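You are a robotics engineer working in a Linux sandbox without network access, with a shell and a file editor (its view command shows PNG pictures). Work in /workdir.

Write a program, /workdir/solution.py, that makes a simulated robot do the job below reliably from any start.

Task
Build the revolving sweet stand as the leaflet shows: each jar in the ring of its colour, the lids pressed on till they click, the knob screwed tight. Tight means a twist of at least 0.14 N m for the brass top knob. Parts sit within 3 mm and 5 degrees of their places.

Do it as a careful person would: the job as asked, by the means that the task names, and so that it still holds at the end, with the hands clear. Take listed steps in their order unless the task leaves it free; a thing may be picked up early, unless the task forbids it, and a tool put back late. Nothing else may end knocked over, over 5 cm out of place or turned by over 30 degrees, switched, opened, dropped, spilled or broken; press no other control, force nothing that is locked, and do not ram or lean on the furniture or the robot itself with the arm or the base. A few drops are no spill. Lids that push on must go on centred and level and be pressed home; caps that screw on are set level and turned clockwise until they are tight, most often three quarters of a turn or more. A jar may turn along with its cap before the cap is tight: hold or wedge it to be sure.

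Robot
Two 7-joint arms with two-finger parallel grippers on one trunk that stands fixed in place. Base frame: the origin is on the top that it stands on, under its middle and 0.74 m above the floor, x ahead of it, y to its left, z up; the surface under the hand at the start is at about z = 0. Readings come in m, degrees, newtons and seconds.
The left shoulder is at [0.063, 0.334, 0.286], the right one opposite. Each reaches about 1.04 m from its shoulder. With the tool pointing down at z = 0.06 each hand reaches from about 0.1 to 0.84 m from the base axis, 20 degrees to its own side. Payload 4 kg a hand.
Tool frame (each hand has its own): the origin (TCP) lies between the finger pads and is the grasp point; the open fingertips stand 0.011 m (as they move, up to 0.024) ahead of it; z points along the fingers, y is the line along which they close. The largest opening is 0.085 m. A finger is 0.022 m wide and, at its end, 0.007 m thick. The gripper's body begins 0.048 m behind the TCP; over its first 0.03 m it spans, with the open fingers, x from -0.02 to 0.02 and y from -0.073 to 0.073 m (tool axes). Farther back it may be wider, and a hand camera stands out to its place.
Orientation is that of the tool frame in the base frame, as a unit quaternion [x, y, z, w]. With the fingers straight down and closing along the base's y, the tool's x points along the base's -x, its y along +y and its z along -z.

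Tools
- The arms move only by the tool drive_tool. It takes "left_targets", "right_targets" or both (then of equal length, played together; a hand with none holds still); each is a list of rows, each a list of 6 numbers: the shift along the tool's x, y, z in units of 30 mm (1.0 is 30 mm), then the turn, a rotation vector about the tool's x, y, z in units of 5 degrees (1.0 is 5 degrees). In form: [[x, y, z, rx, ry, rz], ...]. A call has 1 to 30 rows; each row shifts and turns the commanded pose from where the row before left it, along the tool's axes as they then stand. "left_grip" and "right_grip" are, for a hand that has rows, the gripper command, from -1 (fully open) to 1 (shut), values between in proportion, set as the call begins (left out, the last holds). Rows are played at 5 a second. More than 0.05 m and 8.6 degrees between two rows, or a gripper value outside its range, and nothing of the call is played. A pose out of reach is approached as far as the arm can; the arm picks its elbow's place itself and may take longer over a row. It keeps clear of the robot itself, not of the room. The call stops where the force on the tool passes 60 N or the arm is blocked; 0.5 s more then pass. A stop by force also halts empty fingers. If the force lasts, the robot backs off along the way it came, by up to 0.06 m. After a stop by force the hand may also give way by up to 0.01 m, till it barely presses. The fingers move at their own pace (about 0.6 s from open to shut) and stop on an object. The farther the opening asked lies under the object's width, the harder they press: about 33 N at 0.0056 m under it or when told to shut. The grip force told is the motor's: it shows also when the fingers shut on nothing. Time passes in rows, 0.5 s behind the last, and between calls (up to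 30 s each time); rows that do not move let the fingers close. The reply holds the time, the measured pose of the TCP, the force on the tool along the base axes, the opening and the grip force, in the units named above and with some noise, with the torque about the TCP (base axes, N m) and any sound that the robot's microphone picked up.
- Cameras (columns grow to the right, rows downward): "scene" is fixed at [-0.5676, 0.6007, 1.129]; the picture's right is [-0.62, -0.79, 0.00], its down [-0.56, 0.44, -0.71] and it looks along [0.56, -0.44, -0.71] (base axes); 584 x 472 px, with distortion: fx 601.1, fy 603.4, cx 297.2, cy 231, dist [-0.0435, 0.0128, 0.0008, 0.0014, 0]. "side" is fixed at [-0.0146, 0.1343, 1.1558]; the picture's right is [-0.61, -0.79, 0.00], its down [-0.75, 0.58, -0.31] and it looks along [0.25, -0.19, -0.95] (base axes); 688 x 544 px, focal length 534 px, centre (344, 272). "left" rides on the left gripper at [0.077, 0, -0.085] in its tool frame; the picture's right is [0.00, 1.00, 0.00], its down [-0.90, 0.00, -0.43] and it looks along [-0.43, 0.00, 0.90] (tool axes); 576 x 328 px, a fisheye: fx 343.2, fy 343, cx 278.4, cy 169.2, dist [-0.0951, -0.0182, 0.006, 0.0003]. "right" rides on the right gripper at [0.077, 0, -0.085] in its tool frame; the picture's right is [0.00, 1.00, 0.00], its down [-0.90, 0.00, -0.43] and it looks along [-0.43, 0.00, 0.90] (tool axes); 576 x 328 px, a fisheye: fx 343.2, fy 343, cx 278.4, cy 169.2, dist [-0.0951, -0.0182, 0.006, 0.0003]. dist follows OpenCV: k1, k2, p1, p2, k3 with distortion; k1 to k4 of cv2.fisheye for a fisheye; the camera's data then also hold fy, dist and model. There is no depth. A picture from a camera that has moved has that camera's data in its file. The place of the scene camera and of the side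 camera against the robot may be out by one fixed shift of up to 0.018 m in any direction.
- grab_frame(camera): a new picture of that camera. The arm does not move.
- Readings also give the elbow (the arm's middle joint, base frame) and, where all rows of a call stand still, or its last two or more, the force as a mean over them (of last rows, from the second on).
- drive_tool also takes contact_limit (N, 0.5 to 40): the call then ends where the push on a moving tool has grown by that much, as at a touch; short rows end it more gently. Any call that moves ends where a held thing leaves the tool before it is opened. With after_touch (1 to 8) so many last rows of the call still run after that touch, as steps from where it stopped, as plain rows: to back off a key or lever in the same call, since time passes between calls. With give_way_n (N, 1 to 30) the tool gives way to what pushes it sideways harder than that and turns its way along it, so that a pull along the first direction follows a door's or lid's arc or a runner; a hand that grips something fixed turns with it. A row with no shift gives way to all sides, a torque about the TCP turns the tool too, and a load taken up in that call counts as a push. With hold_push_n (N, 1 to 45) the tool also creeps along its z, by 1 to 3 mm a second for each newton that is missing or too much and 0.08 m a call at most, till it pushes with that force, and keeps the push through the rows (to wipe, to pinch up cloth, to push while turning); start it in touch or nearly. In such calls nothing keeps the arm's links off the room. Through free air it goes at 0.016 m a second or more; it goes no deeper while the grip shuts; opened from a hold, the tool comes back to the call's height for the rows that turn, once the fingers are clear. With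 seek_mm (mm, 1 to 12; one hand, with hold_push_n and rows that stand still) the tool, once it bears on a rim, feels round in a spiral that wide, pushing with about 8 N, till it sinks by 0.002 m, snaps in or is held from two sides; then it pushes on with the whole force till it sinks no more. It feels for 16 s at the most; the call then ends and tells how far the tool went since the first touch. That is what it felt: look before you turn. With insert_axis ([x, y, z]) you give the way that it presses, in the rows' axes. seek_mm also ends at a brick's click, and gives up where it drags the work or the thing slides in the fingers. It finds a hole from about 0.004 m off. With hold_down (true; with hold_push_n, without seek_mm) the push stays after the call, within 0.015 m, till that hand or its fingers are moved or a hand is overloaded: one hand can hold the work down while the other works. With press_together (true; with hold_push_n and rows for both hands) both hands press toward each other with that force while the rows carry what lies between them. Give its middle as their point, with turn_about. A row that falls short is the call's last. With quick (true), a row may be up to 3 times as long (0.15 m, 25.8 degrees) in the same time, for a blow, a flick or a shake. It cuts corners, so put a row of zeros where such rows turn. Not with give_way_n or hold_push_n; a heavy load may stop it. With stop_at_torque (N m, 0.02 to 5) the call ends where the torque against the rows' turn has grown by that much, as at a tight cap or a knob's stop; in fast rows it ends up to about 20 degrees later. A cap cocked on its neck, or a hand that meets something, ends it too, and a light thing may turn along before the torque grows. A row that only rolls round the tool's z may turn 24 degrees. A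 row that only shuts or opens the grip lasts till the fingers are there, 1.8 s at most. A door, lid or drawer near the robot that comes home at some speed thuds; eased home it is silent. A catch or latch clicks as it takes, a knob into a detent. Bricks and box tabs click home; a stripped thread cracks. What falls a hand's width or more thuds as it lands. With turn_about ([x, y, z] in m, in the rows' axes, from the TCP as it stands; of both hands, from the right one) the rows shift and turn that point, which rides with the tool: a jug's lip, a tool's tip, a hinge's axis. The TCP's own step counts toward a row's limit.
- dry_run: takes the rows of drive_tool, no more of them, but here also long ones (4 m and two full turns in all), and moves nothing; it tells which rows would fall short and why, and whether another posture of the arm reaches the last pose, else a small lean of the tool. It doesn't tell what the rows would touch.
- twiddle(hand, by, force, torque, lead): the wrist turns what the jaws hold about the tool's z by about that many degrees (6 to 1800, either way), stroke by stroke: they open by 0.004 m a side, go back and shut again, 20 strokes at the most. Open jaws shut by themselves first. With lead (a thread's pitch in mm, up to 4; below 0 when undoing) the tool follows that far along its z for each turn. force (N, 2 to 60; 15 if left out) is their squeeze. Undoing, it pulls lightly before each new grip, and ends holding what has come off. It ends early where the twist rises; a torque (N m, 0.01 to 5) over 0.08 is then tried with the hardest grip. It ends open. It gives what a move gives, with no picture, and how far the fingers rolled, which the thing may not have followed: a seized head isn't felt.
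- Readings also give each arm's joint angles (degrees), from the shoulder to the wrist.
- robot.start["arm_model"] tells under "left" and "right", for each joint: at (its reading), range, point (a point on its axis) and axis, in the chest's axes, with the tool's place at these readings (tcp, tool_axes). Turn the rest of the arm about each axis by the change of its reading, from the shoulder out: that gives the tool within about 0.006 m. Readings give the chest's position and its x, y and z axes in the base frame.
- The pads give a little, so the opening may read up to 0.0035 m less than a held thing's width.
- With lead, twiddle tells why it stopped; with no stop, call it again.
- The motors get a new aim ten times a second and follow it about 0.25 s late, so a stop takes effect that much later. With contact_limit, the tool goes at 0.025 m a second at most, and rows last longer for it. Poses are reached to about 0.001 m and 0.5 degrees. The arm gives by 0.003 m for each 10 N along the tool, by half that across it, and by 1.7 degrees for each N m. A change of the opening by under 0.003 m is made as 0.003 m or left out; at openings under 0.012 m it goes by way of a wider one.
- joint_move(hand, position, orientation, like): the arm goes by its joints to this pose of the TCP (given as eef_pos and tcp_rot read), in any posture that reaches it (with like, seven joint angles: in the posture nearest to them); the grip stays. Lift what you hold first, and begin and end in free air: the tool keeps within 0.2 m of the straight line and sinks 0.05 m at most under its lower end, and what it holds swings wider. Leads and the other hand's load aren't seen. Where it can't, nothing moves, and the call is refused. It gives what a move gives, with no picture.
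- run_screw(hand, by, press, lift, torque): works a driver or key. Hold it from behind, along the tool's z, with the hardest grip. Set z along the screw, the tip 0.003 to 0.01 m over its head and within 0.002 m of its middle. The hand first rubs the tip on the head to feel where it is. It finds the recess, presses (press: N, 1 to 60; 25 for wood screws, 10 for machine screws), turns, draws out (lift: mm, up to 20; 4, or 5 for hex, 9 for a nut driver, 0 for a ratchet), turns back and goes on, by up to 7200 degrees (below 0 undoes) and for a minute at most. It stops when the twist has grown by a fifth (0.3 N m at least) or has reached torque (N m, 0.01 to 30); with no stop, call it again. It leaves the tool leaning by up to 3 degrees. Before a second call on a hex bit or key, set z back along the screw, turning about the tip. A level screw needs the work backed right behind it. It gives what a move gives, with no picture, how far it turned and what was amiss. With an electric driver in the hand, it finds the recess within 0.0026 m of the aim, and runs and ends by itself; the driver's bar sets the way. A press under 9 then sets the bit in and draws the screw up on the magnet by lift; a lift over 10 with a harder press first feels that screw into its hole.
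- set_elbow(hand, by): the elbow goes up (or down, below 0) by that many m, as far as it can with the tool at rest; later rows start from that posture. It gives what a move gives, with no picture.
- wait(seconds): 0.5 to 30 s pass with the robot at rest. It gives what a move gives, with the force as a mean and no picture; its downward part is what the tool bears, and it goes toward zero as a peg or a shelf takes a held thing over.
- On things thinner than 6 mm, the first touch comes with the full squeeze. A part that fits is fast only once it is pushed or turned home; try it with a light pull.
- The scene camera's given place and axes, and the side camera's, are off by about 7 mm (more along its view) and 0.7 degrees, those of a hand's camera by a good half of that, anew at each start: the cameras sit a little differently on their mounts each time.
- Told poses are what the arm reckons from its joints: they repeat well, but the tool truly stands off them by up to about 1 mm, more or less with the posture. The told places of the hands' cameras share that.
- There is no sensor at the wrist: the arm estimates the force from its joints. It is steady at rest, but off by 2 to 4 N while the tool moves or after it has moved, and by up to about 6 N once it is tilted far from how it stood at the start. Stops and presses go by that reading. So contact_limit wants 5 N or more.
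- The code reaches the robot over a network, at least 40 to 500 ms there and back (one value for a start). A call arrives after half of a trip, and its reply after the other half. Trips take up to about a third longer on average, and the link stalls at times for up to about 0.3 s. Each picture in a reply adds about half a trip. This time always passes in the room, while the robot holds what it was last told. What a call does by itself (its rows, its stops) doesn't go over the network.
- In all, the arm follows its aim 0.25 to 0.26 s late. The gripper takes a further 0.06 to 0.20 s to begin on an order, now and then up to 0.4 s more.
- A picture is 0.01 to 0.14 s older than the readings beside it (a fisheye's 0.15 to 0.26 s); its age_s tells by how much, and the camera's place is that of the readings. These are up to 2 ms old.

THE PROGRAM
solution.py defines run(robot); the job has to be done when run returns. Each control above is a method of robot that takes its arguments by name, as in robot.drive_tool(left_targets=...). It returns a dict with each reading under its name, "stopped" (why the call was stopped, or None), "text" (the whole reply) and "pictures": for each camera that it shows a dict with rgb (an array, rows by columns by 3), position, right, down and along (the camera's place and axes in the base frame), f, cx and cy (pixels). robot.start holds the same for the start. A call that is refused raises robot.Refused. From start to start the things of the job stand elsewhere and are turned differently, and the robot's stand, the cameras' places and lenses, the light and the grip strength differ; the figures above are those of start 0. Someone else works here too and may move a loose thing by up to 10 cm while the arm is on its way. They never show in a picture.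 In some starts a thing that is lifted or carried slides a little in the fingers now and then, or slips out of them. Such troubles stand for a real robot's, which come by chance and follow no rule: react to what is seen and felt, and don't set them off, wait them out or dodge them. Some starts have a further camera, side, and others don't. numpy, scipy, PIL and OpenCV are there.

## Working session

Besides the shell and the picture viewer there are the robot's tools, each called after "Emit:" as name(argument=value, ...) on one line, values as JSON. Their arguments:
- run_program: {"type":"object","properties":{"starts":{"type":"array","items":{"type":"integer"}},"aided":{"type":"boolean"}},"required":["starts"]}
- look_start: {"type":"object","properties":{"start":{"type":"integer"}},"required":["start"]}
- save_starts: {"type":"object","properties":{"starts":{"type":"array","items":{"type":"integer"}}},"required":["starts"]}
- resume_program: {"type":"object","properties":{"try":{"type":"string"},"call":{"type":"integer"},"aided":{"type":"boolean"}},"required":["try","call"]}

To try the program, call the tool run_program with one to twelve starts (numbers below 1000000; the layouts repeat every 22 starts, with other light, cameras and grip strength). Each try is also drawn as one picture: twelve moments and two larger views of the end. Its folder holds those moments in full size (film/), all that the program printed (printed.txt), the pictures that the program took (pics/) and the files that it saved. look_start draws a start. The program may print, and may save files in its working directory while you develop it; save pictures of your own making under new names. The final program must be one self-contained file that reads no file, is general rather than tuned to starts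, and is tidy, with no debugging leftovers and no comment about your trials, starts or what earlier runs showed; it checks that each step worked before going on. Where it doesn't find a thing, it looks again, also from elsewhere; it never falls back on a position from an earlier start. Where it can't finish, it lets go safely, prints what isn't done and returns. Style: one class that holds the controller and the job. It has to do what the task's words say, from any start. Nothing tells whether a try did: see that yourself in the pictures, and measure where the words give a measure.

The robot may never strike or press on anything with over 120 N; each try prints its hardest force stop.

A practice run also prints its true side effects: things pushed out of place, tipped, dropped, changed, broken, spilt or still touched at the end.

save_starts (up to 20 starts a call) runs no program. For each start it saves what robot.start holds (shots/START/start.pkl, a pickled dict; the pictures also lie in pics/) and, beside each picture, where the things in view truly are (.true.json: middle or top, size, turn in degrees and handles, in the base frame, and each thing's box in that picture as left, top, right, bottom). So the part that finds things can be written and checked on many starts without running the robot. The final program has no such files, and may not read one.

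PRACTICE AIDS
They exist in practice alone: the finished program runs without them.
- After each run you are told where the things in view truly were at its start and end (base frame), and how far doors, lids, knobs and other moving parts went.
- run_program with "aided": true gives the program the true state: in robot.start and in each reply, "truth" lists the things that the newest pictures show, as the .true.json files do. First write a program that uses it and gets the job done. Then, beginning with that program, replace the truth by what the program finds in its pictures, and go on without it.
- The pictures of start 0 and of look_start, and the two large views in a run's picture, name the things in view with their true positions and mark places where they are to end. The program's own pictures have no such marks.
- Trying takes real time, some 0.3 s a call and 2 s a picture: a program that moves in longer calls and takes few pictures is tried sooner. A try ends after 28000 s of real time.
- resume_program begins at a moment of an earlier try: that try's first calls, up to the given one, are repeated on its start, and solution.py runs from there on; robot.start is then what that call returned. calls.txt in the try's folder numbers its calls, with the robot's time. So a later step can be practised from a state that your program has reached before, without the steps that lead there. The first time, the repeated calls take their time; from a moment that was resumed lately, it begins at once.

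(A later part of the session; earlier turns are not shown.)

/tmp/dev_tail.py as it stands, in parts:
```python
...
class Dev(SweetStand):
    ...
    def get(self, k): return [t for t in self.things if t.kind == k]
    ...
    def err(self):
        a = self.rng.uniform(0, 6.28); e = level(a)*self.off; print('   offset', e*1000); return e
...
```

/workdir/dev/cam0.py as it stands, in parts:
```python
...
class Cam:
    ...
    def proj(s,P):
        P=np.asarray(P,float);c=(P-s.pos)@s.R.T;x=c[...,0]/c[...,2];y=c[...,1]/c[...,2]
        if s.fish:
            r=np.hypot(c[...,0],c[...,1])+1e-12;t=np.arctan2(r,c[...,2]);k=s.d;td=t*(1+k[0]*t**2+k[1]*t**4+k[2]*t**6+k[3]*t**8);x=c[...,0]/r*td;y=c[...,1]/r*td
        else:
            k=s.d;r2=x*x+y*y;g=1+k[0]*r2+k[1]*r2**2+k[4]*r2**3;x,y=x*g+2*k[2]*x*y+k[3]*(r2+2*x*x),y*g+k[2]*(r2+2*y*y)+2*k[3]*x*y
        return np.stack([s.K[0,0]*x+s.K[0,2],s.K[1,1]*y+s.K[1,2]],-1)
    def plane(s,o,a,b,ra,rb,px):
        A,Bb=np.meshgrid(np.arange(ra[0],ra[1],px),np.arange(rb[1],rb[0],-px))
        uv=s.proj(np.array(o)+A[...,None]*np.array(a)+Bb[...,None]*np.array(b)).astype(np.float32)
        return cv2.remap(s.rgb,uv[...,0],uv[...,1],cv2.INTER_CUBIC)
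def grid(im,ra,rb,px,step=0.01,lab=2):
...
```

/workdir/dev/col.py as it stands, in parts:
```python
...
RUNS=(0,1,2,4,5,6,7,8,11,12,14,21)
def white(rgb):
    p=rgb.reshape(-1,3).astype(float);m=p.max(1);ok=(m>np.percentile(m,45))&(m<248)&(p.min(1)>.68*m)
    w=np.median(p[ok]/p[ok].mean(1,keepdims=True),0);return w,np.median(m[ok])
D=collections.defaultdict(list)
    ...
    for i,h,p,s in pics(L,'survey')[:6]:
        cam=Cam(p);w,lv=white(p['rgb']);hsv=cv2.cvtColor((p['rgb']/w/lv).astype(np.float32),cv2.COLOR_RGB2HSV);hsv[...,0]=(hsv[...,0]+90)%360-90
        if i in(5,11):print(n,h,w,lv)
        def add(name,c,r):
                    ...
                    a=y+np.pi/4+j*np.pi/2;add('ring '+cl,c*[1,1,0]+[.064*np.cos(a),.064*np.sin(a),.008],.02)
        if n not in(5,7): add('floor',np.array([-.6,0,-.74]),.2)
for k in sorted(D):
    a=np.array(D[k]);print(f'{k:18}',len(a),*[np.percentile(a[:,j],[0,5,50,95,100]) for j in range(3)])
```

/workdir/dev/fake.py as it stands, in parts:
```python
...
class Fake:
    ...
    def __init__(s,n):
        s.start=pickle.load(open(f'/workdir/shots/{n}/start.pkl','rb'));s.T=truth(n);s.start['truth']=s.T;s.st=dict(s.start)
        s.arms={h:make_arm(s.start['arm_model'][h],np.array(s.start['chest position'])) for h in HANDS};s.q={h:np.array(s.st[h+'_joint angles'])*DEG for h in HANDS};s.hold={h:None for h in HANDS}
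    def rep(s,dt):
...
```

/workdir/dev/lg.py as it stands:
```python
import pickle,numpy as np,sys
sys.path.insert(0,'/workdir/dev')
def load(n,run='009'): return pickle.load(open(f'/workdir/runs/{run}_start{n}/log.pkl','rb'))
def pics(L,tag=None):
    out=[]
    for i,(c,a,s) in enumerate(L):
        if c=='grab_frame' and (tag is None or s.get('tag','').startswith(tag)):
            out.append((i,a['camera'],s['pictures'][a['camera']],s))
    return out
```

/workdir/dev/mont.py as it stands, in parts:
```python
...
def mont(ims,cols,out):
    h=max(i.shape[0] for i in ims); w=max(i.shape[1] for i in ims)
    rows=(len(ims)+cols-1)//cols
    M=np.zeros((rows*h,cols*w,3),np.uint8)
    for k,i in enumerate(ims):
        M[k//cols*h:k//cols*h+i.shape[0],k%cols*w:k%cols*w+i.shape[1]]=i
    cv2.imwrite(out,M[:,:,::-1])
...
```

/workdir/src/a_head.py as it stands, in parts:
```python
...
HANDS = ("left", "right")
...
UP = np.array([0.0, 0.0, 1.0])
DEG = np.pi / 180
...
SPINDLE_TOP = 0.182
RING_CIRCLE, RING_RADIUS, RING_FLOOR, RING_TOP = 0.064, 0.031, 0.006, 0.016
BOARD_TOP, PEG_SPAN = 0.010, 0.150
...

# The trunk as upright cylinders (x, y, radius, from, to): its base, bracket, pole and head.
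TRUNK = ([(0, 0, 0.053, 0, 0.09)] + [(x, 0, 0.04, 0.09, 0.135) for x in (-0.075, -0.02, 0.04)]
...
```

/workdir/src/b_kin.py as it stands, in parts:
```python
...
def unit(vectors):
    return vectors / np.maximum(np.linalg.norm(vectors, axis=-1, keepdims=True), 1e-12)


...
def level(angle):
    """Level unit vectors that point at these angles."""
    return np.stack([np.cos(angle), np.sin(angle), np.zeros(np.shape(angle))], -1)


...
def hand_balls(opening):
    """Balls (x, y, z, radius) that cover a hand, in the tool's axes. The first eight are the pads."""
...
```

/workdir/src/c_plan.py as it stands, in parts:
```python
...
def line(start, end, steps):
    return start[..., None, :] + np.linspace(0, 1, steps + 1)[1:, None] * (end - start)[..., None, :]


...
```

```bash
cd /workdir && python3 - <<'E'
s=open('dev/col.py').read()
s=s.replace('''def white(rgb):
    p=rgb.reshape(-1,3).astype(float);m=p.max(1);ok=(m>np.percentile(m,45))&(m<248)&(p.min(1)>.68*m)
    w=np.median(p[ok]/p[ok].mean(1,keepdims=True),0);return w,np.median(m[ok])''','''def white(cam):
    X,Y=np.meshgrid(np.arange(.08,.6,.01),np.arange(-.38,.38,.01));uv=cam.proj(np.c_[X.ravel(),Y.ravel(),0*X.ravel()]).round().astype(int)
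    uv=uv[(uv>=0).all(1)&(uv<[576,328]).all(1)];p=cam.rgb[uv[:,1],uv[:,0]].astype(float);p=p[p.min(1)>=np.percentile(p.min(1),45)];p=p[p.max(1)<=max(250,np.percentile(p.max(1),15))]
    w=np.median(p,0);return w/w.mean(),w.mean()''').replace("white(p['rgb'])","white(cam)").replace("if i in(5,11):print(n,h,w,lv)","print(n,h[0],w,int(lv),end=' | ')").replace("np.array([-.6,0,-.74]),.2","np.array([-.3,-.5,-.74]),.1").replace("for k in sorted(D):","print()\nfor k in sorted(D):")
open('dev/col.py','w').write(s)
E
python3 dev/col.py
```

```text
0 l [1.07 1.03 0.9 ] 194 | 0 l [1.07 1.03 0.9 ] 211 | 0 l [1.07 1.02 0.9 ] 214 | 0 r [1.07 1.03 0.9 ] 189 | 0 r [1.07 1.03 0.9 ] 188 | 0 r [1.07 1.03 0.9 ] 197 | 1 l [1.05 1.02 0.93] 176 | 1 l [1.05 1.02 0.93] 177 | 1 l [1.05 1.02 0.93] 171 | 1 r [1.03 1.02 0.95] 178 | 1 r [1.03 1.02 0.95] 181 | 1 r [1.03 1.02 0.95] 181 | 2 l [1.08 1.01 0.9 ] 209 | 2 l [1.08 1.01 0.92] 205 | 2 l [1.07 1.01 0.92] 199 | 2 r [1.06 1.02 0.92] 238 | 2 r [1.05 1.02 0.92] 241 | 2 r [1.03 1.03 0.94] 246 | 4 l [1.03 1.03 0.94] 188 | 4 l [1.03 1.02 0.95] 206 | 4 l [1.03 1.02 0.94] 210 | 4 r [1.04 1.03 0.93] 182 | 4 r [1.04 1.02 0.93] 191 | 4 r [1.04 1.02 0.94] 202 | 5 l [1.09 1.01 0.91] 175 | 5 l [1.08 1.   0.91] 189 | 5 l [1.08 1.01 0.91] 197 | 5 r [1.09 1.01 0.9 ] 218 | 5 r [1.1  1.01 0.89] 208 | 5 r [1.1  1.01 0.89] 188 | 6 l [0.99 1.01 1.  ] 224 | 6 l [0.99 1.01 1.  ] 237 | 6 l [0.99 1.01 1.  ] 206 | 6 r [0.97 1.02 1.02] 199 | 6 r [0.97 1.01 1.02] 209 | 6 r [0.97 1.02 1.02] 210 | 7 r [1.02 1.03 0.95] 174 | 7 r [1.02 1.03 0.95] 189 | 7 r [1.02 1.03 0.95] 187 | 7 l [1.04 1.01 0.94] 189 | 7 l [1.05 1.01 0.94] 187 | 7 l [1.05 1.01 0.94] 180 | 8 r [1.11 1.01 0.88] 218 | 8 r [1.11 1.01 0.88] 215 | 8 r [1.11 1.01 0.88] 217 | 8 l [1.08 1.02 0.9 ] 206 | 8 l [1.07 1.02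 0.91] 197 | 8 l [1.07 1.02 0.91] 220 | 11 l [1.04 1.01 0.95] 190 | 11 l [1.04 1.01 0.95] 197 | 11 l [1.04 1.02 0.95] 172 | 11 r [1.12 0.99 0.88] 165 | 11 r [1.12 1.   0.89] 165 | 11 r [1.12 0.99 0.89] 160 | 12 r [1.03 1.02 0.95] 178 | 12 r [1.03 1.02 0.95] 182 | 12 r [1.03 1.02 0.95] 184 | 12 l [1.05 1.03 0.92] 111 | 12 l [1.06 1.02 0.92] 137 | 12 l [1.06 1.02 0.92] 128 | 14 l [1.1 1.  0.9] 204 | 14 l [1.09 1.   0.91] 225 | 14 l [1.1 1.  0.9] 221 | 14 r [1.03 1.02 0.95] 209 | 14 r [1.03 1.02 0.95] 218 | 14 r [1.03 1.02 0.95] 214 | 21 l [1.03 1.02 0.95] 187 | 21 l [1.03 1.02 0.95] 198 | 21 l [1.04 1.02 0.94] 192 | 21 r [1.06 1.01 0.92] 185 | 21 r [1.06 1.01 0.93] 192 | 21 r [1.06 1.01 0.93] 195 | 
board              31 [14.12 20.35 26.5  27.89 28.25] [0.32 0.33 0.41 0.45 0.48] [0.62 0.63 0.72 0.79 0.9 ]
brown sweet jar    39 [15.8  18.08 19.79 21.57 23.55] [0.31 0.34 0.47 0.58 0.6 ] [0.34 0.37 0.41 0.48 0.49]
floor              20 [ 24.25  32.07  63.02 157.74 224.11] [0.01 0.01 0.02 0.04 0.05] [0.65 0.66 0.93 1.02 1.02]
foot               31 [-0.59  0.4   1.3   2.31  3.2 ] [0.56 0.57 0.6  0.67 0.69] [0.77 0.78 0.82 0.86 0.91]
green sweet jar    26 [109.85 112.35 117.3  121.58 123.46] [0.35 0.42 0.5  0.58 0.59] [0.46 0.49 0.59 0.7  0.72]
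knob               37 [ 37.92  39.07  43.1   45.56 210.37] [0.01 0.54 0.65 0.84 0.87] [0.51 0.53 0.73 0.97 1.01]
lid                127 [ 19.37  80.   223.41 232.15 237.53] [0.01 0.02 0.07 0.12 0.16] [0.59 0.71 1.05 1.3  1.41]
red sweet jar      43 [-1.85 -1.41 -0.64  1.45  1.91] [0.57 0.58 0.65 0.74 0.79] [0.62 0.63 0.74 0.82 0.85]
ring brown         37 [ 3.86  7.35 13.1  20.5  22.58] [0.16 0.19 0.31 0.55 0.61] [0.43 0.43 0.51 0.58 0.58]
ring green         49 [114.83 117.35 121.07 126.28 127.  ] [0.38 0.42 0.49 0.58 0.62] [0.55 0.57 0.65 0.71 0.72]
ring red           45 [-4.32 -4.12 -1.91 -0.47 -0.26] [0.5  0.54 0.66 0.74 0.77] [0.74 0.76 0.8  0.86 0.88]
ring yellow        38 [44.79 45.04 46.21 47.66 48.63] [0.49 0.51 0.65 0.75 0.85] [0.86 0.88 0.97 1.03 1.14]
sign               31 [-3.76 -2.36  1.83  4.46  4.82] [0.41 0.44 0.64 0.73 0.74] [0.71 0.72 0.8  0.94 0.97]
washer             22 [38.88 39.08 48.36 57.88 69.34] [0.15 0.2  0.48 0.68 0.71] [0.66 0.77 1.1  1.27 1.29]
yellow sweet jar   43 [44.61 45.47 47.12 48.73 49.87] [0.6  0.66 0.72 0.82 0.86] [0.77 0.81 0.9  0.99 1.02]
```

```bash
cd /workdir && python3 - <<'E'
import sys;sys.path.insert(0,'dev')
from lg import *;from mont import mont
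from cam0 import *
import cv2
ims=[]
for n,k in ((0,5),(0,3),(4,5),(5,1),(7,2),(8,2)):
    L=load(n);i,h,p,s=pics(L)[k];t=[t for t in L[0][2]['truth'] if 'leaflet' in t['name']][0];y=np.radians(t['yaw'])
    side=np.array([np.cos(y),np.sin(y),0]);front=np.array([np.sin(y),-np.cos(y),0]);up=-.454*front+.891*np.array([0,0,1.])
    o=np.r_[t['centre'][:2],0]+.0965*front;print(t)
    ims.append(grid(Cam(p).plane(o,side,up,(-.25,.25),(-.03,.33),.0009),(-.25,.25),(-.03,.33),.0009,.02,2))
mont(ims,3,'v/a.png')
E
```

```text
{'name': 'sweet stand leaflet', 'centre': [0.578, -0.096, 0.133], 'size': [0.42, 0.193, 0.265], 'yaw': -88.0, 'tilt': 0, 'foot_top_z': [0.0, 0.265]}
{'name': 'sweet stand leaflet', 'centre': [0.578, -0.096, 0.133], 'size': [0.42, 0.193, 0.265], 'yaw': -88.0, 'tilt': 0, 'foot_top_z': [0.0, 0.265]}
{'name': 'sweet stand leaflet', 'centre': [0.574, 0.014, 0.133], 'size': [0.42, 0.193, 0.265], 'yaw': -89.0, 'tilt': 0, 'foot_top_z': [0.0, 0.265]}
{'name': 'sweet stand leaflet', 'centre': [0.533, 0.338, 0.133], 'size': [0.42, 0.193, 0.265], 'yaw': 0.0, 'tilt': 0, 'foot_top_z': [0.0, 0.265]}
{'name': 'sweet stand leaflet', 'centre': [0.537, -0.321, 0.133], 'size': [0.42, 0.193, 0.265], 'yaw': -178.0, 'tilt': 0, 'foot_top_z': [0.0, 0.265]}
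{'name': 'sweet stand leaflet', 'centre': [0.621, 0.116, 0.133], 'size': [0.42, 0.193, 0.265], 'yaw': -83.0, 'tilt': 0, 'foot_top_z': [0.0, 0.265]}
```

View /workdir/v/a.png

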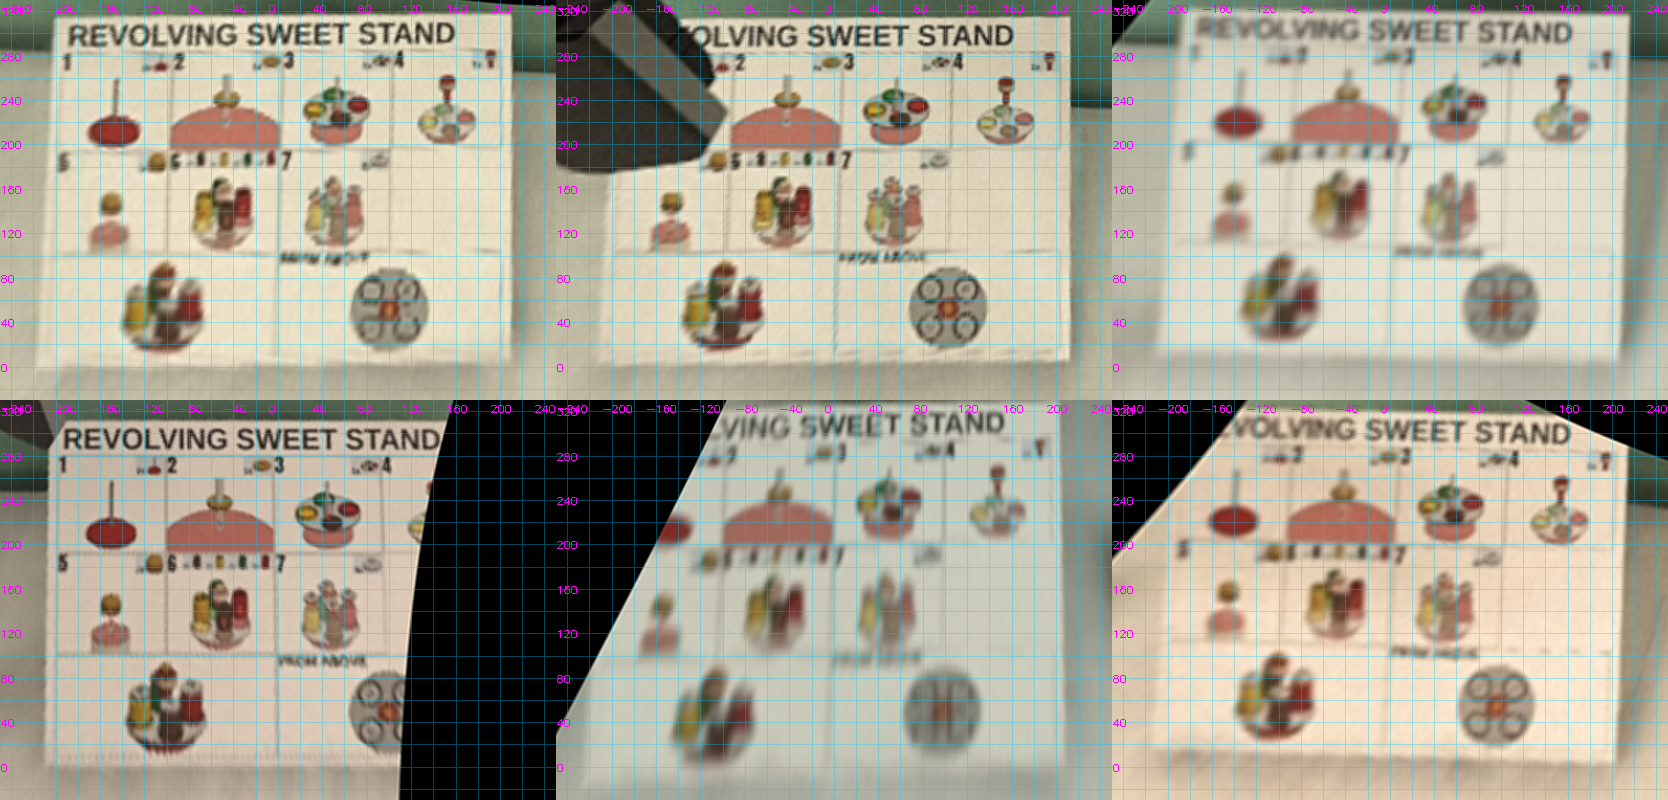

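```bash
cd /workdir && cat > src/d_see.py <<'E'


# ---------------------------------------------------------------- pictures

def ramp(values, *stops):
    """Rises from 0 to 1 between the first two stops, and falls again between the next two."""
    return np.interp(values, stops, (0, 1, 1, 0)[:len(stops)]).astype(np.float32)


def blur(image, sigma):
    return cv2.GaussianBlur(image, (0, 0), sigma)


def mount(view, error):
    """Places the camera of a view, given how it sits on its mount: a shift and a turn in the camera's axes."""
    view.eye = view.told[0] + view.told[1] @ error[:3]
    view.axes = view.told[1] @ Rotation.from_rotvec(error[3:]).as_matrix()


def project(view, points):
    """Pixels of points in a fisheye picture."""
    x, y, z = np.moveaxis(np.float32(points - view.eye) @ np.float32(view.axes), -1, 0)
    aside = np.sqrt(x * x + y * y) + 1e-9
    angle = np.arctan2(aside, z)
    scale = angle / aside * np.polyval(view.lens, np.minimum(angle, 1.2) ** 2)
    return np.stack([x * scale * view.focus[0] + view.middle[0], y * scale * view.focus[1] + view.middle[1]], -1)


def sample(image, pixels):
    """An image's values at a table of pixels; nothing outside the picture."""
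    return cv2.remap(image, np.float32(pixels), None, cv2.INTER_LINEAR)


def make_view(hand, picture, error, tcp, tool, opening):
    axes = Rotation.from_matrix(np.array([picture["right"], picture["down"], picture["along"]]).T).as_matrix()
    view = Record(hand=hand, rgb=np.float32(picture["rgb"]), told=(np.array(picture["position"]), axes),
                  focus=(float(picture["f"]), float(picture["fy"])), middle=(float(picture["cx"]), float(picture["cy"])),
                  lens=np.float32([*picture["dist"][::-1], 1]), tcp=tcp, tool=tool, opening=opening)
    mount(view, error)
    return view


def table_colour(view):
    """The colour of the bare table in a view from high above it."""
    x, y = np.meshgrid(np.arange(0.08, 0.6, 0.01), np.arange(-0.38, 0.38, 0.01))
    colours = sample(view.rgb, project(view, np.dstack([x, y, 0 * x]))).reshape(-1, 3)
    colours = colours[colours.min(1) > 0]
    colours = colours[colours.min(1) >= np.percentile(colours.min(1), 45)]
    colour = np.median(colours[colours.max(1) <= max(250, np.percentile(colours.max(1), 15))], axis=0)
    return colour / colour.mean()


def develop(view, white):
    """Adds to a view its tints, each from 0 to 1, and its edges with their directions."""
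    rgb = view.rgb / (1 + (white - 1) * (1 - ramp(view.rgb.min(2), 215, 250))[..., None])
    hue, saturation, value = cv2.split(cv2.cvtColor(blur(np.float32(rgb), 0.6), cv2.COLOR_RGB2HSV))
    hue, plain = (hue + 90) % 360 - 90, value[(saturation < 0.15) & (value > 0.5 * np.percentile(value, 90))]
    value = value / (np.median(plain) if plain.size else 200)
    red = ramp(hue, -20, -10, 6, 12) * ramp(saturation, 0.22, 0.4) * ramp(value, 0.15, 0.3)
    view.tints = {"red": red,
                  "green": ramp(hue, 85, 100, 140, 155) * ramp(saturation, 0.2, 0.35) * ramp(value, 0.1, 0.2),
                  "yellow": ramp(hue, 31, 37, 65, 80) * ramp(saturation, 0.12, 0.35) * ramp(value, 0.15, 0.3),
                  "brown": ramp(hue, -4, 4, 25, 31) * ramp(saturation, 0.1, 0.2) * ramp(-value, -0.75, -0.58) * (1 - red),
                  "wood": ramp(hue, 12, 19, 31, 36) * ramp(saturation, 0.15, 0.27) * ramp(value, 0.3, 0.45),
                  "pale": ramp(-saturation, -0.24, -0.14) * ramp(value, 0.4, 0.6)}
    smooth = blur(np.sqrt(view.rgb), 0.7)
    dx, dy = (cv2.Scharr(smooth, cv2.CV_32F, i, 1 - i) / 32 for i in (1, 0))
    xx, yy, xy = (dx * dx).sum(2), (dy * dy).sum(2), (dx * dy).sum(2)
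    scale = blur(xx + yy, 2.5) + 4 * np.percentile(xx + yy, 40) + 1e-4
    view.edges = np.dstack([xx - yy, 2 * xy]) / scale[..., None] / 2
    view.tints["edge"] = np.minimum(np.linalg.norm(view.edges, axis=2) * 1.5, 1)
    view.clear = np.ones(value.shape, np.float32)
    balls = hand_balls(view.opening)[:20]
    for side in (-1, 1):
        for first, last in ((0, 8), (4, 16), (12, 20)):
            piece = balls[first:last][balls[first:last, 1] * side > 0]
            corners = piece[:, None, :3] + 0.62 * piece[:, None, 3:] * list(itertools.product((-1, 1), repeat=3))
            paint(view, view.clear, view.tcp + corners.reshape(-1, 3) @ view.tool.T)


def paint(view, mask, points):
    """Blanks the outline of a convex cloud of points in a mask."""
    if (unit(points - view.eye) @ view.axes[:, 2]).min() > 0.1:
        cv2.fillConvexPoly(mask, cv2.convexHull(np.int32(project(view, points).round())), 0)


def blank(views, cylinders, margin=0.003):
    """Copies of views in which these cylinders are blanked out."""
    views = [Record(**{**vars(view), "clear": view.clear.copy()}) for view in views]
    around = level(np.arange(16) * np.pi / 8)
    for x, y, radius, low, high in cylinders:
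        points = np.vstack([(radius + margin) * around + (x, y, z) for z in (low, high)])
        for view in views:
            paint(view, view.clear, points)
    return views


# ---------------------------------------------------------------- finding things

def top_view(views, xs, ys, tint, height):
    """A tint on a level plane, summed over the views that see each place, and the sum of their weights."""
    x, y = np.meshgrid(xs, ys)
    points, total, weights = np.dstack([x, y, np.full(x.shape, height)]), 0, 0
    for view in views:
        pixels, rays = project(view, points), view.eye - points
        weight = sample(view.clear, pixels) * np.float32(rays[..., 2] ** 2 / (rays * rays).sum(2))
        total, weights = total + weight * sample(view.tints[tint], pixels), weights + weight
    return total, weights


def spot(views, marks, bounds, step, yaws=(0.0,), base=0.0, count=1):
    """The places within bounds (x from, x to, y from, y to) that best fit a list of marks, with their scores."""
    rim = max(np.hypot(*mark.offset) + mark.radii[1] for mark in marks)
    xs, ys = (np.arange(low - rim, high + rim, step) for low, high in (bounds[:2], bounds[2:]))
    planes, maps = {}, {}
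    for mark in marks:
        if (plane := (mark.tint, mark.height)) not in planes:
            planes[plane] = top_view(views, xs, ys, mark.tint, base + mark.height)
        if plane + mark.radii not in maps:
            cells = np.arange(-int(mark.radii[1] / step) - 1, int(mark.radii[1] / step) + 2)
            radius = np.hypot(*np.meshgrid(cells, cells)) - np.array(mark.radii)[:, None, None] / step
            kernel = ramp(radius[0], -0.5, 0.5) * ramp(-radius[1], -0.5, 0.5)
            total, weight = (cv2.filter2D(image, -1, kernel / kernel.sum()) for image in planes[plane])
            maps[plane + mark.radii] = (total + 0.03) / (weight + 0.1)
    best, turns = np.zeros((2, len(ys), len(xs)), np.float32)
    for yaw in yaws:
        score = 1
        for mark in marks:
            share = maps[(mark.tint, mark.height) + mark.radii]
            shift = np.round(mark.offset @ level(yaw + np.array([0, np.pi / 2]))[:, :2] / step).astype(int)
            share = np.roll(share, -shift[::-1], (0, 1))
            score = score * (np.maximum(share if mark.weight > 0 else 1 - share, 0.02) ** abs(mark.weight))
        best, turns = np.maximum(best, score), np.where(score > best, yaw, turns)
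    best = best ** (1 / sum(abs(mark.weight) for mark in marks))
    best *= np.outer((ys >= bounds[2]) & (ys <= bounds[3]), (xs >= bounds[0]) & (xs <= bounds[1]))
    found = []
    for _ in range(count):
        row, column = np.unravel_index(best.argmax(), best.shape)
        found.append(Record(at=np.array([xs[column], ys[row], base]), yaw=float(turns[row, column]),
                            score=float(best[row, column])))
        best[np.hypot(xs - xs[column], ys[:, None] - ys[row]) < 0.035] = 0
    return found


def hidden(eye, points, cylinders):
    """Which points lie in or behind one of the cylinders."""
    rays = (eye - points)[:, None]
    apart = points[:, None, :2] - cylinders[:, :2]
    shares = np.sort(np.clip((cylinders[:, 3:] - points[:, None, 2:]) / (rays[..., 2:] + 1e-9), 0, 1), axis=2)
    nearest = -(apart * rays[..., :2]).sum(2) / ((rays[..., :2] ** 2).sum(2) + 1e-12)
    nearest = np.clip(nearest, shares[..., 0], shares[..., 1])
    inside = np.linalg.norm(apart + nearest[..., None] * rays[..., :2], axis=2) < cylinders[:, 2]
    return (inside & (shares[..., 1] > shares[..., 0])).any(1)


def contour(profile, eye, centre):
    """Points and directions along the rims and the two flanks of an upright round body (radius, height, ...)."""
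    points, directions = [], []
    for radius, height in profile:
        angles = np.linspace(0, 2 * np.pi, int(16 + 900 * radius), endpoint=False)
        points.append(centre + radius * level(angles) + height * UP)
        directions.append(level(angles + np.pi / 2))
    ray = eye - centre
    for (radius, low), (next_radius, high) in zip(profile, profile[1:]):
        if radius == next_radius:
            angles = np.arctan2(ray[1], ray[0]) + np.array([-1, 1]) * np.arccos(min(radius / np.hypot(*ray[:2]), 1))
            count = int(abs(high - low) * np.hypot(*unit(ray)[:2]) / 0.003)
            heights = low + (np.arange(count) + 0.5) / max(count, 1) * (high - low)
            points.append((centre + radius * level(angles)[:, None] + heights[:, None] * UP).reshape(-1, 3))
            directions.append(np.tile(UP, (2 * count, 1)))
    return np.vstack(points), np.vstack(directions)


def edge_fit(view, points, directions, moved):
    """How well a view's edges run along lines, summed over the lines' points, for each moved copy of them."""
    dx, dy = unit(project(view, points + 0.001 * directions) - project(view, points)).T
    edges = sample(view.edges, project(view, moved))
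    return edges[..., 0] @ (dy * dy - dx * dx) - edges[..., 1] @ (2 * dx * dy)


def climb(measure, spans, rounds=3):
    """The changes within spans at which measure is highest, found on ever finer grids, and that measure."""
    best, spans = np.zeros(len(spans)), np.array(spans, float)
    for count in [17 if np.count_nonzero(spans) < 3 else 11] + [7] * (rounds - 1):
        steps = [np.linspace(-span, span, count if span else 1) for span in spans]
        changes = best + np.stack(np.meshgrid(*steps), -1).reshape(-1, len(spans))
        scores = measure(changes)
        best, spans = changes[scores.argmax()], spans * 2 / (count - 1)
    return best, scores.max()
E
cat > dev/pv.py <<'E'
import sys;sys.path.insert(0,'/workdir/dev')
from lg import *;from mont import mont
import glob
exec(''.join(open(f).read() for f in sorted(glob.glob('/workdir/src/[a-l]_*.py'))))
np.set_printoptions(precision=2,suppress=True,linewidth=200)
RUNS=(0,1,2,4,5,6,7,8,11,12,14,21)
def tpose(s,h): return np.array(s[h+'_eef_pos']),Rotation.from_quat(s[h+'_tcp_rot']).as_matrix()
def views_of(L,tag=None,err=None):
    out=[];W={}
    for i,h,p,s in pics(L):
        if h not in HANDS: continue
        if h in W and tag and not s.get('tag','').startswith(tag): continue
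        v=make_view(h,p,np.zeros(6) if err is None else err[h],*tpose(s,h),s[h+'_opening'])
        if h not in W: W[h]=table_colour(v)
        if tag and not s.get('tag','').startswith(tag): continue
        develop(v,W[h]);v.s=s;v.i=i;v.tag=s.get('tag','');out.append(v)
    return out
def things_of(s):
    out=[]
    for t in s['truth']:
        k=t['name'].split()[-1];out.append(Record(kind=k,name=t['name'],colour=t['name'].split()[0] if k=='jar' else None,at=np.r_[t['centre'][:2],t['foot_top_z'][0]],yaw=t['yaw']*DEG+(np.pi/4 if k=='turntable' else -np.pi/2 if k=='leaflet' else 0),tilt=t['tilt'],size=t['size'],centre=np.array(t['centre'])))
    return out
def tintpic(v):
    C=dict(red=(255,0,0),green=(0,255,0),yellow=(255,255,0),brown=(90,0,160),wood=(160,90,0),pale=(150,150,150))
    return np.clip(sum(v.tints[k][...,None]*np.array(c) for k,c in C.items())*(.3+.7*v.clear[...,None])+(1-v.clear[...,None])*[0,0,90],0,255).astype(np.uint8)
E
python3 - <<'E'
import sys;sys.path.insert(0,'dev')
from pv import *
ims=[]
for n,k in ((2,4),(12,4),(7,4),(1,1)):
    v=views_of(load(n),'survey')[k];ims+=[v.rgb.astype(np.uint8),tintpic(v),np.dstack([(v.tints['edge']*255).astype(np.uint8)]*3)]
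mont(ims,3,'v/a.png')
E
```

```text
(no output)
```

View /workdir/v/a.png

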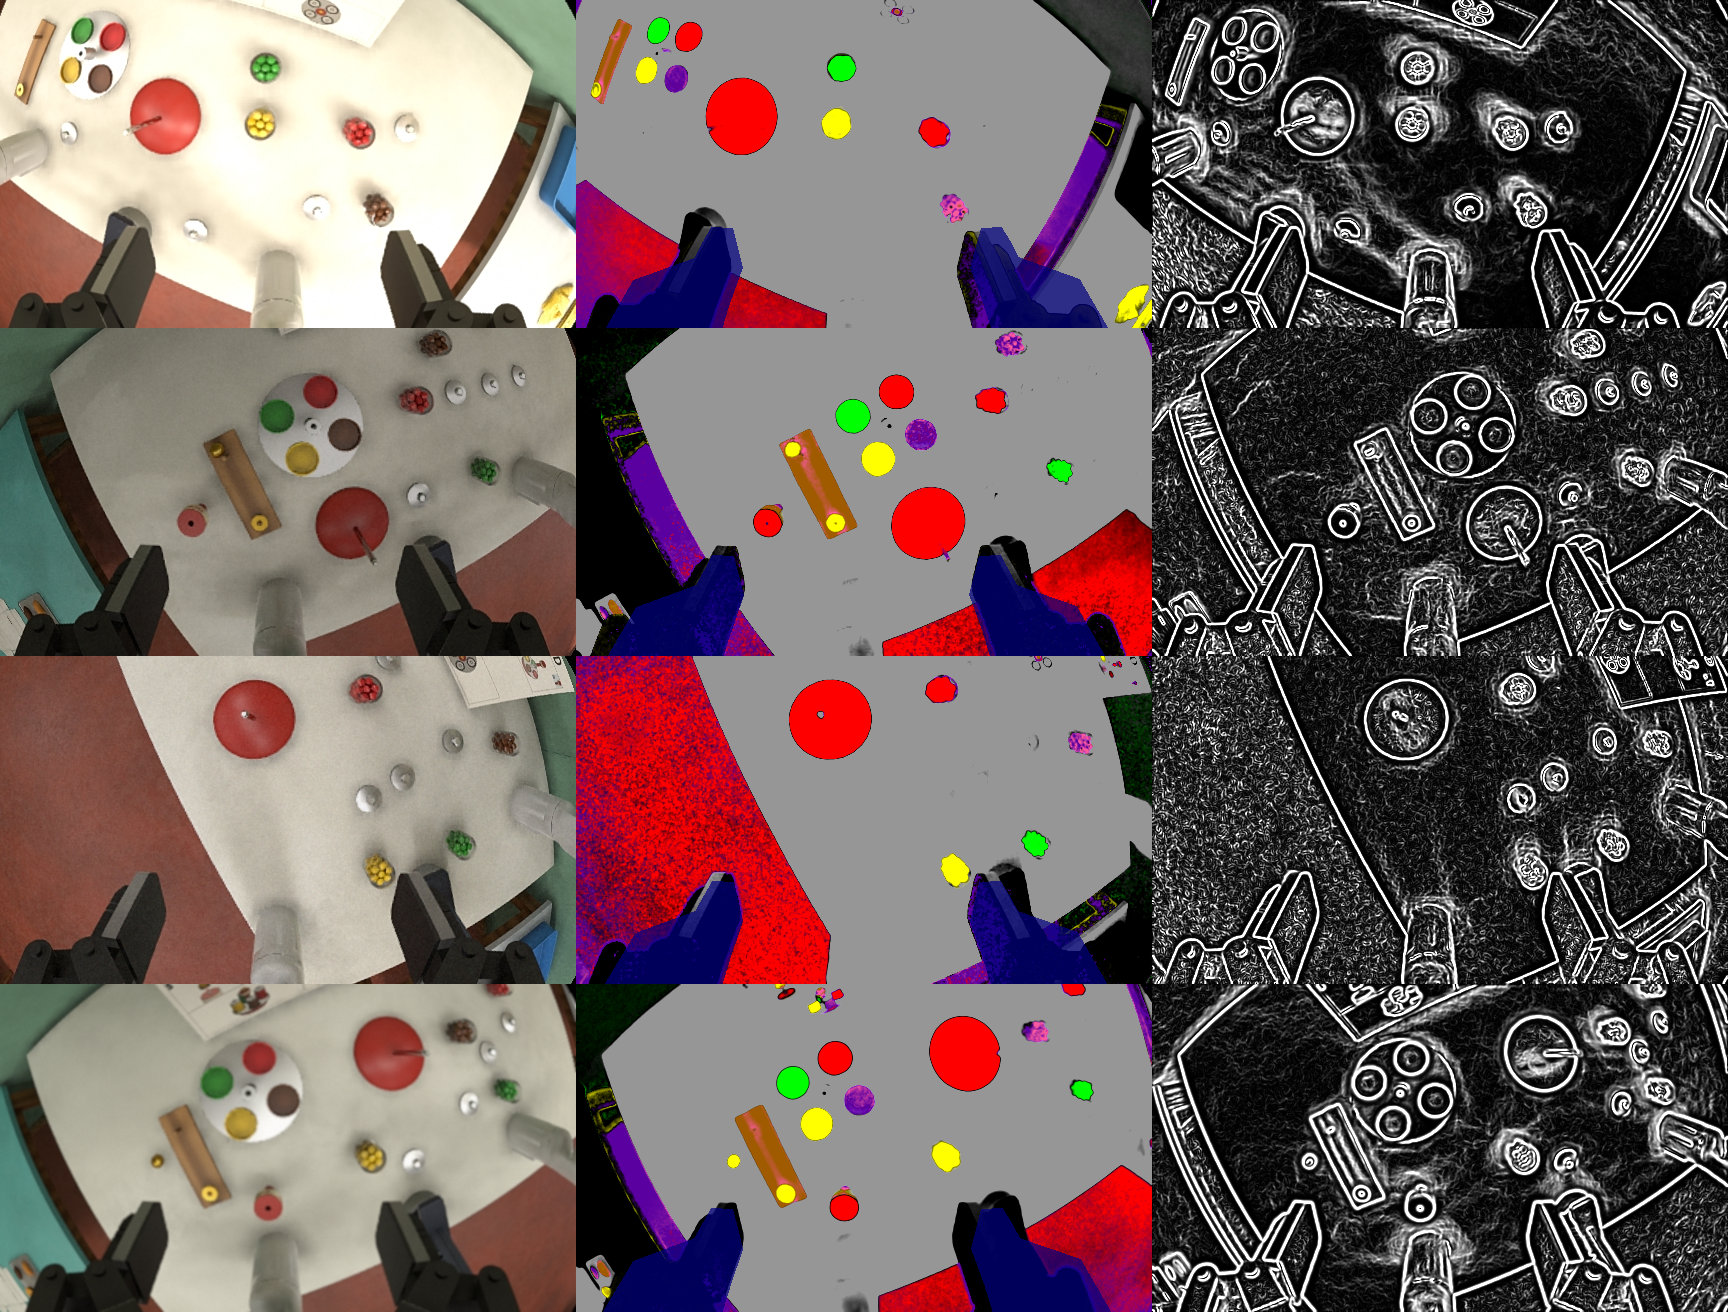

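```bash
cd /workdir && python3 - <<'E'
s=open('src/d_see.py').read()
s=s[:s.index('def climb(')]+'''def climb(measure, spans, step):
    """The changes within spans at which measure is highest, found on ever finer grids, and that measure."""
    best, spans = np.zeros(len(spans)), np.array(spans, float)
    counts = np.minimum(np.ceil(spans / step), 12 if np.count_nonzero(spans) > 2 else 40).astype(int)
    for _ in range(3):
        steps = [np.linspace(-span, span, 2 * count + 1) for span, count in zip(spans, counts)]
        changes = best + np.stack(np.meshgrid(*steps), -1).reshape(-1, len(spans))
        scores = np.concatenate([measure(some) for some in np.array_split(changes, 1 + len(changes) // 800)])
        best, spans, counts = changes[scores.argmax()], spans / np.maximum(counts, 1), np.minimum(counts, 3)
    return best, scores.max()


def round_bodies(thing):
    """The profiles of which a thing is made, each with its place."""
    return [(profile, thing.at + aside * level(thing.yaw + angle)) for profile, aside, angle in PROFILES[thing.kind]]


def cores(things):
    """Cylinders that lie just inside things."""
    return [(*at[:2], min(radius, next_radius) - 0.0007, at[2] + low + 0.0005, at[2] + high - 0.0005)
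            for thing in things for profile, at in round_bodies(thing)
            for (radius, low), (next_radius, high) in zip(profile, profile[1:]) if high > low + 0.001]


def straight_edges(corners, spacing):
    """Points and directions along a chain of corners."""
    lines = [line(a, b, int(np.linalg.norm(b - a) / spacing))[:-1] for a, b in zip(corners, corners[1:])]
    return np.vstack(lines), np.vstack([0 * points + unit(points[-1] - points[0]) for points in lines])


def visible_edges(view, thing, cylinders):
    """Points and directions along the edges of a thing that a view shows."""
    pieces = [contour(profile, view.eye, at) for profile, at in round_bodies(thing)]
    if thing.kind in CORNERS:
        turn = Rotation.from_rotvec(thing.yaw * UP)
        pieces.append(straight_edges(thing.at + turn.apply(CORNERS[thing.kind]), 0.005))
    points, directions = (np.vstack(arrays) for arrays in zip(*pieces))
    shown = sample(view.clear, project(view, points[None]))[0] > 0.99
    shown &= ~hidden(view.eye, points, np.array(cores([thing]) + cylinders))
    return points[shown], directions[shown]


def settle(views, thing, cylinders, reach=0.005, rise=0.0, turn=0.0):
    """A copy of a thing, shifted and turned to where its edges fit the views best.

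    Its fit tells how well they do, from 0 to about 1, and seen how many points of them were in view.
    """
    edges = [(view, *visible_edges(view, thing, cylinders)) for view in views]
    edges = [edge for edge in edges if len(edge[1]) >= 8]
    if not edges:
        return Record(**{**vars(thing), "fit": 0.0, "seen": 0})

    def measure(changes):
        total, angle = 0, changes[:, 3, None, None] / RING_CIRCLE
        for view, points, directions in edges:
            moved = points + changes[:, None, :3]
            if turn:
                arms = (points - thing.at) * [1, 1, 0]
                moved += (np.cos(angle) - 1) * arms + np.sin(angle) * np.cross(UP, arms)
            total = total + edge_fit(view, points, directions, moved)
        return total

    step = min(1.3 * np.linalg.norm(points - view.eye, axis=1).mean() / view.focus[0] for view, points, _ in edges)
    change, total = climb(measure, (reach, reach, rise, turn * RING_CIRCLE), step)
    seen = sum(len(points) for _, points, _ in edges)
    return Record(**{**vars(thing), "at": thing.at + change[:3], "yaw": thing.yaw + change[3] / RING_CIRCLE,
                     "fit": total / seen, "seen": seen})
'''
open('src/d_see.py','w').write(s)
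s=open('src/a_head.py').read()
s=s.replace('''# The trunk as upright''','''# How things look: round bodies, each as its corners (radius, height), its distance and its angle from the middle.
RING_PROFILE = ((0.031, 0.005), (0.031, 0.016), (0.028, 0.016))
PROFILES = {
    "foot": [(((0.075, 0), (0.075, 0.008)), 0, 0), (((0.005, 0.03), (0.005, 0.17)), 0, 0)],
    "washer": [(((0.0155, 0), (0.0155, 0.004), (0.0057, 0.004)), 0, 0)],
    "turntable": [(((0.098, 0), (0.098, 0.005)), 0, 0), (((0.014, 0.005), (0.014, 0.05), (0.0055, 0.05)), 0, 0)]
    + [(RING_PROFILE, RING_CIRCLE, quarter * np.pi / 2) for quarter in range(4)],
    "sign": [(((0.0105, 0), (0.0105, 0.05), (0.0265, 0.056), (0.0265, 0.085), (0.0053, 0.085)), 0, 0)],
    "knob": [(((0.0135, 0), (0.0135, 0.013)), 0, 0)],
    "jar": [(((0.0265, 0.002), (0.0265, 0.065), (0.0225, 0.082)), 0, 0)],
    "lid": [(((0.026, 0), (0.026, 0.0095)), 0, 0), (((0.0085, 0.022), (0.0085, 0.025), (0.006, 0.028)), 0, 0)],
    "board": [(((0.004, 0.01), (0.004, 0.045)), 0.075, 0)],
}
CORNERS = {"board": [(0.105 * i, 0.033 * j, BOARD_TOP) for i, j in ((1, 1), (1, -1), (-1, -1), (-1, 1), (1, 1))]}

# The trunk as upright''').replace("0.064, 0.031, 0.006, 0.016","0.064, 0.031, 0.005, 0.016")
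open('src/a_head.py','w').write(s)
E
cat > dev/truemount.py <<'E'
"""Mount errors of each run from truth: bearings of things of known place."""
from pv import *
import copy
def bear(v,p): return project(v,p)
out={}
for n in map(int,sys.argv[1:]):
    L=load(n);V=views_of(L);out[n]={}
    for h in HANDS:
        e=np.zeros(6)
        for reach in (.014,.004,.002):
            obs=[]
            for v in V:
                if v.hand!=h or v.tag.startswith(('grip','hover','lost')): continue
                mount(v,e);T=[t for t in things_of(v.s) if t.kind in PROFILES and t.kind!='board' and t.tilt<2]
                for t in T:
                    if t.kind not in('foot','turntable','sign','lid') or (reach>.01 and (t.kind=='lid' or not v.tag.startswith(('survey','look')))): continue
                    f=settle([v],t,cores([o for o in T if o is not t]),reach)
                    full=len(np.vstack([contour(p,v.eye,a)[0] for p,a in round_bodies(t)]))
                    if f.fit>.3 and f.seen>.45*full:
                        top=UP*dict(foot=.008,turntable=.014,sign=.08,lid=.012)[t.kind];obs.append((v,t.at+top,project(v,f.at+top),np.linalg.norm(t.at+top-v.eye)/343*1000,t.kind))
            def res(x):
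                r=[]
                for v,p,uv,k,_ in obs: mount(v,x*1e-3);r.append((project(v,p)-uv)*k)
                return np.r_[np.concatenate(r),x/[10,10,10,20,20,20]]
            s=least_squares(res,e*1e3+.01,loss='soft_l1',f_scale=.7,diff_step=None,jac=lambda x:np.array([(res(x+d)-res(x-d))/.4 for d in np.eye(6)*.2]).T);e=s.x*1e-3
        r=s.fun[:-6].reshape(-1,2);print(n,h,len(obs),e[:3]*1e3,e[3:]/DEG,'rms mm',np.median(np.linalg.norm(r,axis=1)).round(2),np.percentile(np.linalg.norm(r,axis=1),90).round(2),flush=True);out[n][h]=e
    pickle.dump(out[n],open(f'/workdir/dev/mount{n}.pkl','wb'))
E
cd dev; export OMP_NUM_THREADS=1; time (python3 truemount.py 0 1 2 4 5 6 > /tmp/m1 2>&1 & python3 truemount.py 7 8 11 12 14 21 > /tmp/m2 2>&1; wait); cat /tmp/m1 /tmp/m2
```

```text
0 left 44 [-1.08  3.19  3.66] [0.11 0.45 0.26] rms mm 0.55 2.32
0 right 55 [-0.82 -2.83  3.78] [-0.21  0.14 -0.03] rms mm 0.39 1.91
1 left 46 [ 2.74 -0.2  -9.56] [-0.46  0.23  0.22] rms mm 0.71 1.7
1 right 57 [-1.41 -1.04  3.96] [-0.17  0.25  0.07] rms mm 0.33 1.76
2 left 34 [ 3.02 -0.1   8.18] [-0.12  0.43  0.24] rms mm 0.86 1.94
2 right 51 [ 5.09 -1.35  2.53] [-0.43 -0.12 -0.54] rms mm 0.43 1.58
4 left 52 [-4.46 -3.78  1.94] [-0.33  0.47 -0.03] rms mm 0.93 2.06
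4 right 48 [-0.67  2.   -1.18] [-0.18  0.37 -0.25] rms mm 0.72 1.79
5 left 19 [-1.13 -0.63 -4.95] [-0.01  0.11 -0.25] rms mm 0.58 2.24
5 right 22 [4.19 1.27 5.09] [ 0.18 -0.24 -0.02] rms mm 0.32 1.73
6 left 16 [ 1.28 -3.1  -2.12] [-0.37  0.4   0.42] rms mm 0.36 2.72
6 right 43 [-3.57 -2.43 -1.22] [0.02 0.24 0.26] rms mm 1.65 2.3
7 left 18 [-0.14  1.29  2.21] [-0.3   0.04 -0.06] rms mm 0.4 1.74
7 right 9 [ 4.   -0.55  2.02] [-0.39 -0.2   0.4 ] rms mm 0.39 1.94
8 left 47 [-2.75  2.84 -1.68] [-0.    0.04 -0.24] rms mm 1.07 2.02
8 right 42 [ 1.08 -2.54  4.89] [-0.1   0.41 -0.67] rms mm 0.75 2.08
11 left 55 [-3.03 -1.7   3.4 ] [-0.59  0.6  -0.42] rms mm 1.3 2.34
11 right 36 [-1.1   2.16  3.53] [-0.29 -0.04  0.12] rms mm 0.66 2.33
12 left 42 [-1.73  2.4   3.84] [-0.32  0.15 -0.03] rms mm 0.43 1.15
12 right 45 [ 4.16  1.1  -5.53] [0.28 0.1  0.14] rms mm 0.91 1.95
14 left 54 [ 2.15  3.66 -2.3 ] [ 0.15  0.16 -0.3 ] rms mm 0.86 3.68
14 right 47 [-2.23 -0.52  3.5 ] [-0.11  0.12  0.59] rms mm 1.1 2.12
21 left 43 [ 2.51  4.97 -2.16] [-0.39  0.23 -0.13] rms mm 1.52 2.43
21 right 54 [-3.2   0.18 -5.35] [-0.09  0.11  0.27] rms mm 0.93 1.9
real	0m35.525s
user	0m57.765s
sys	0m3.293s
```

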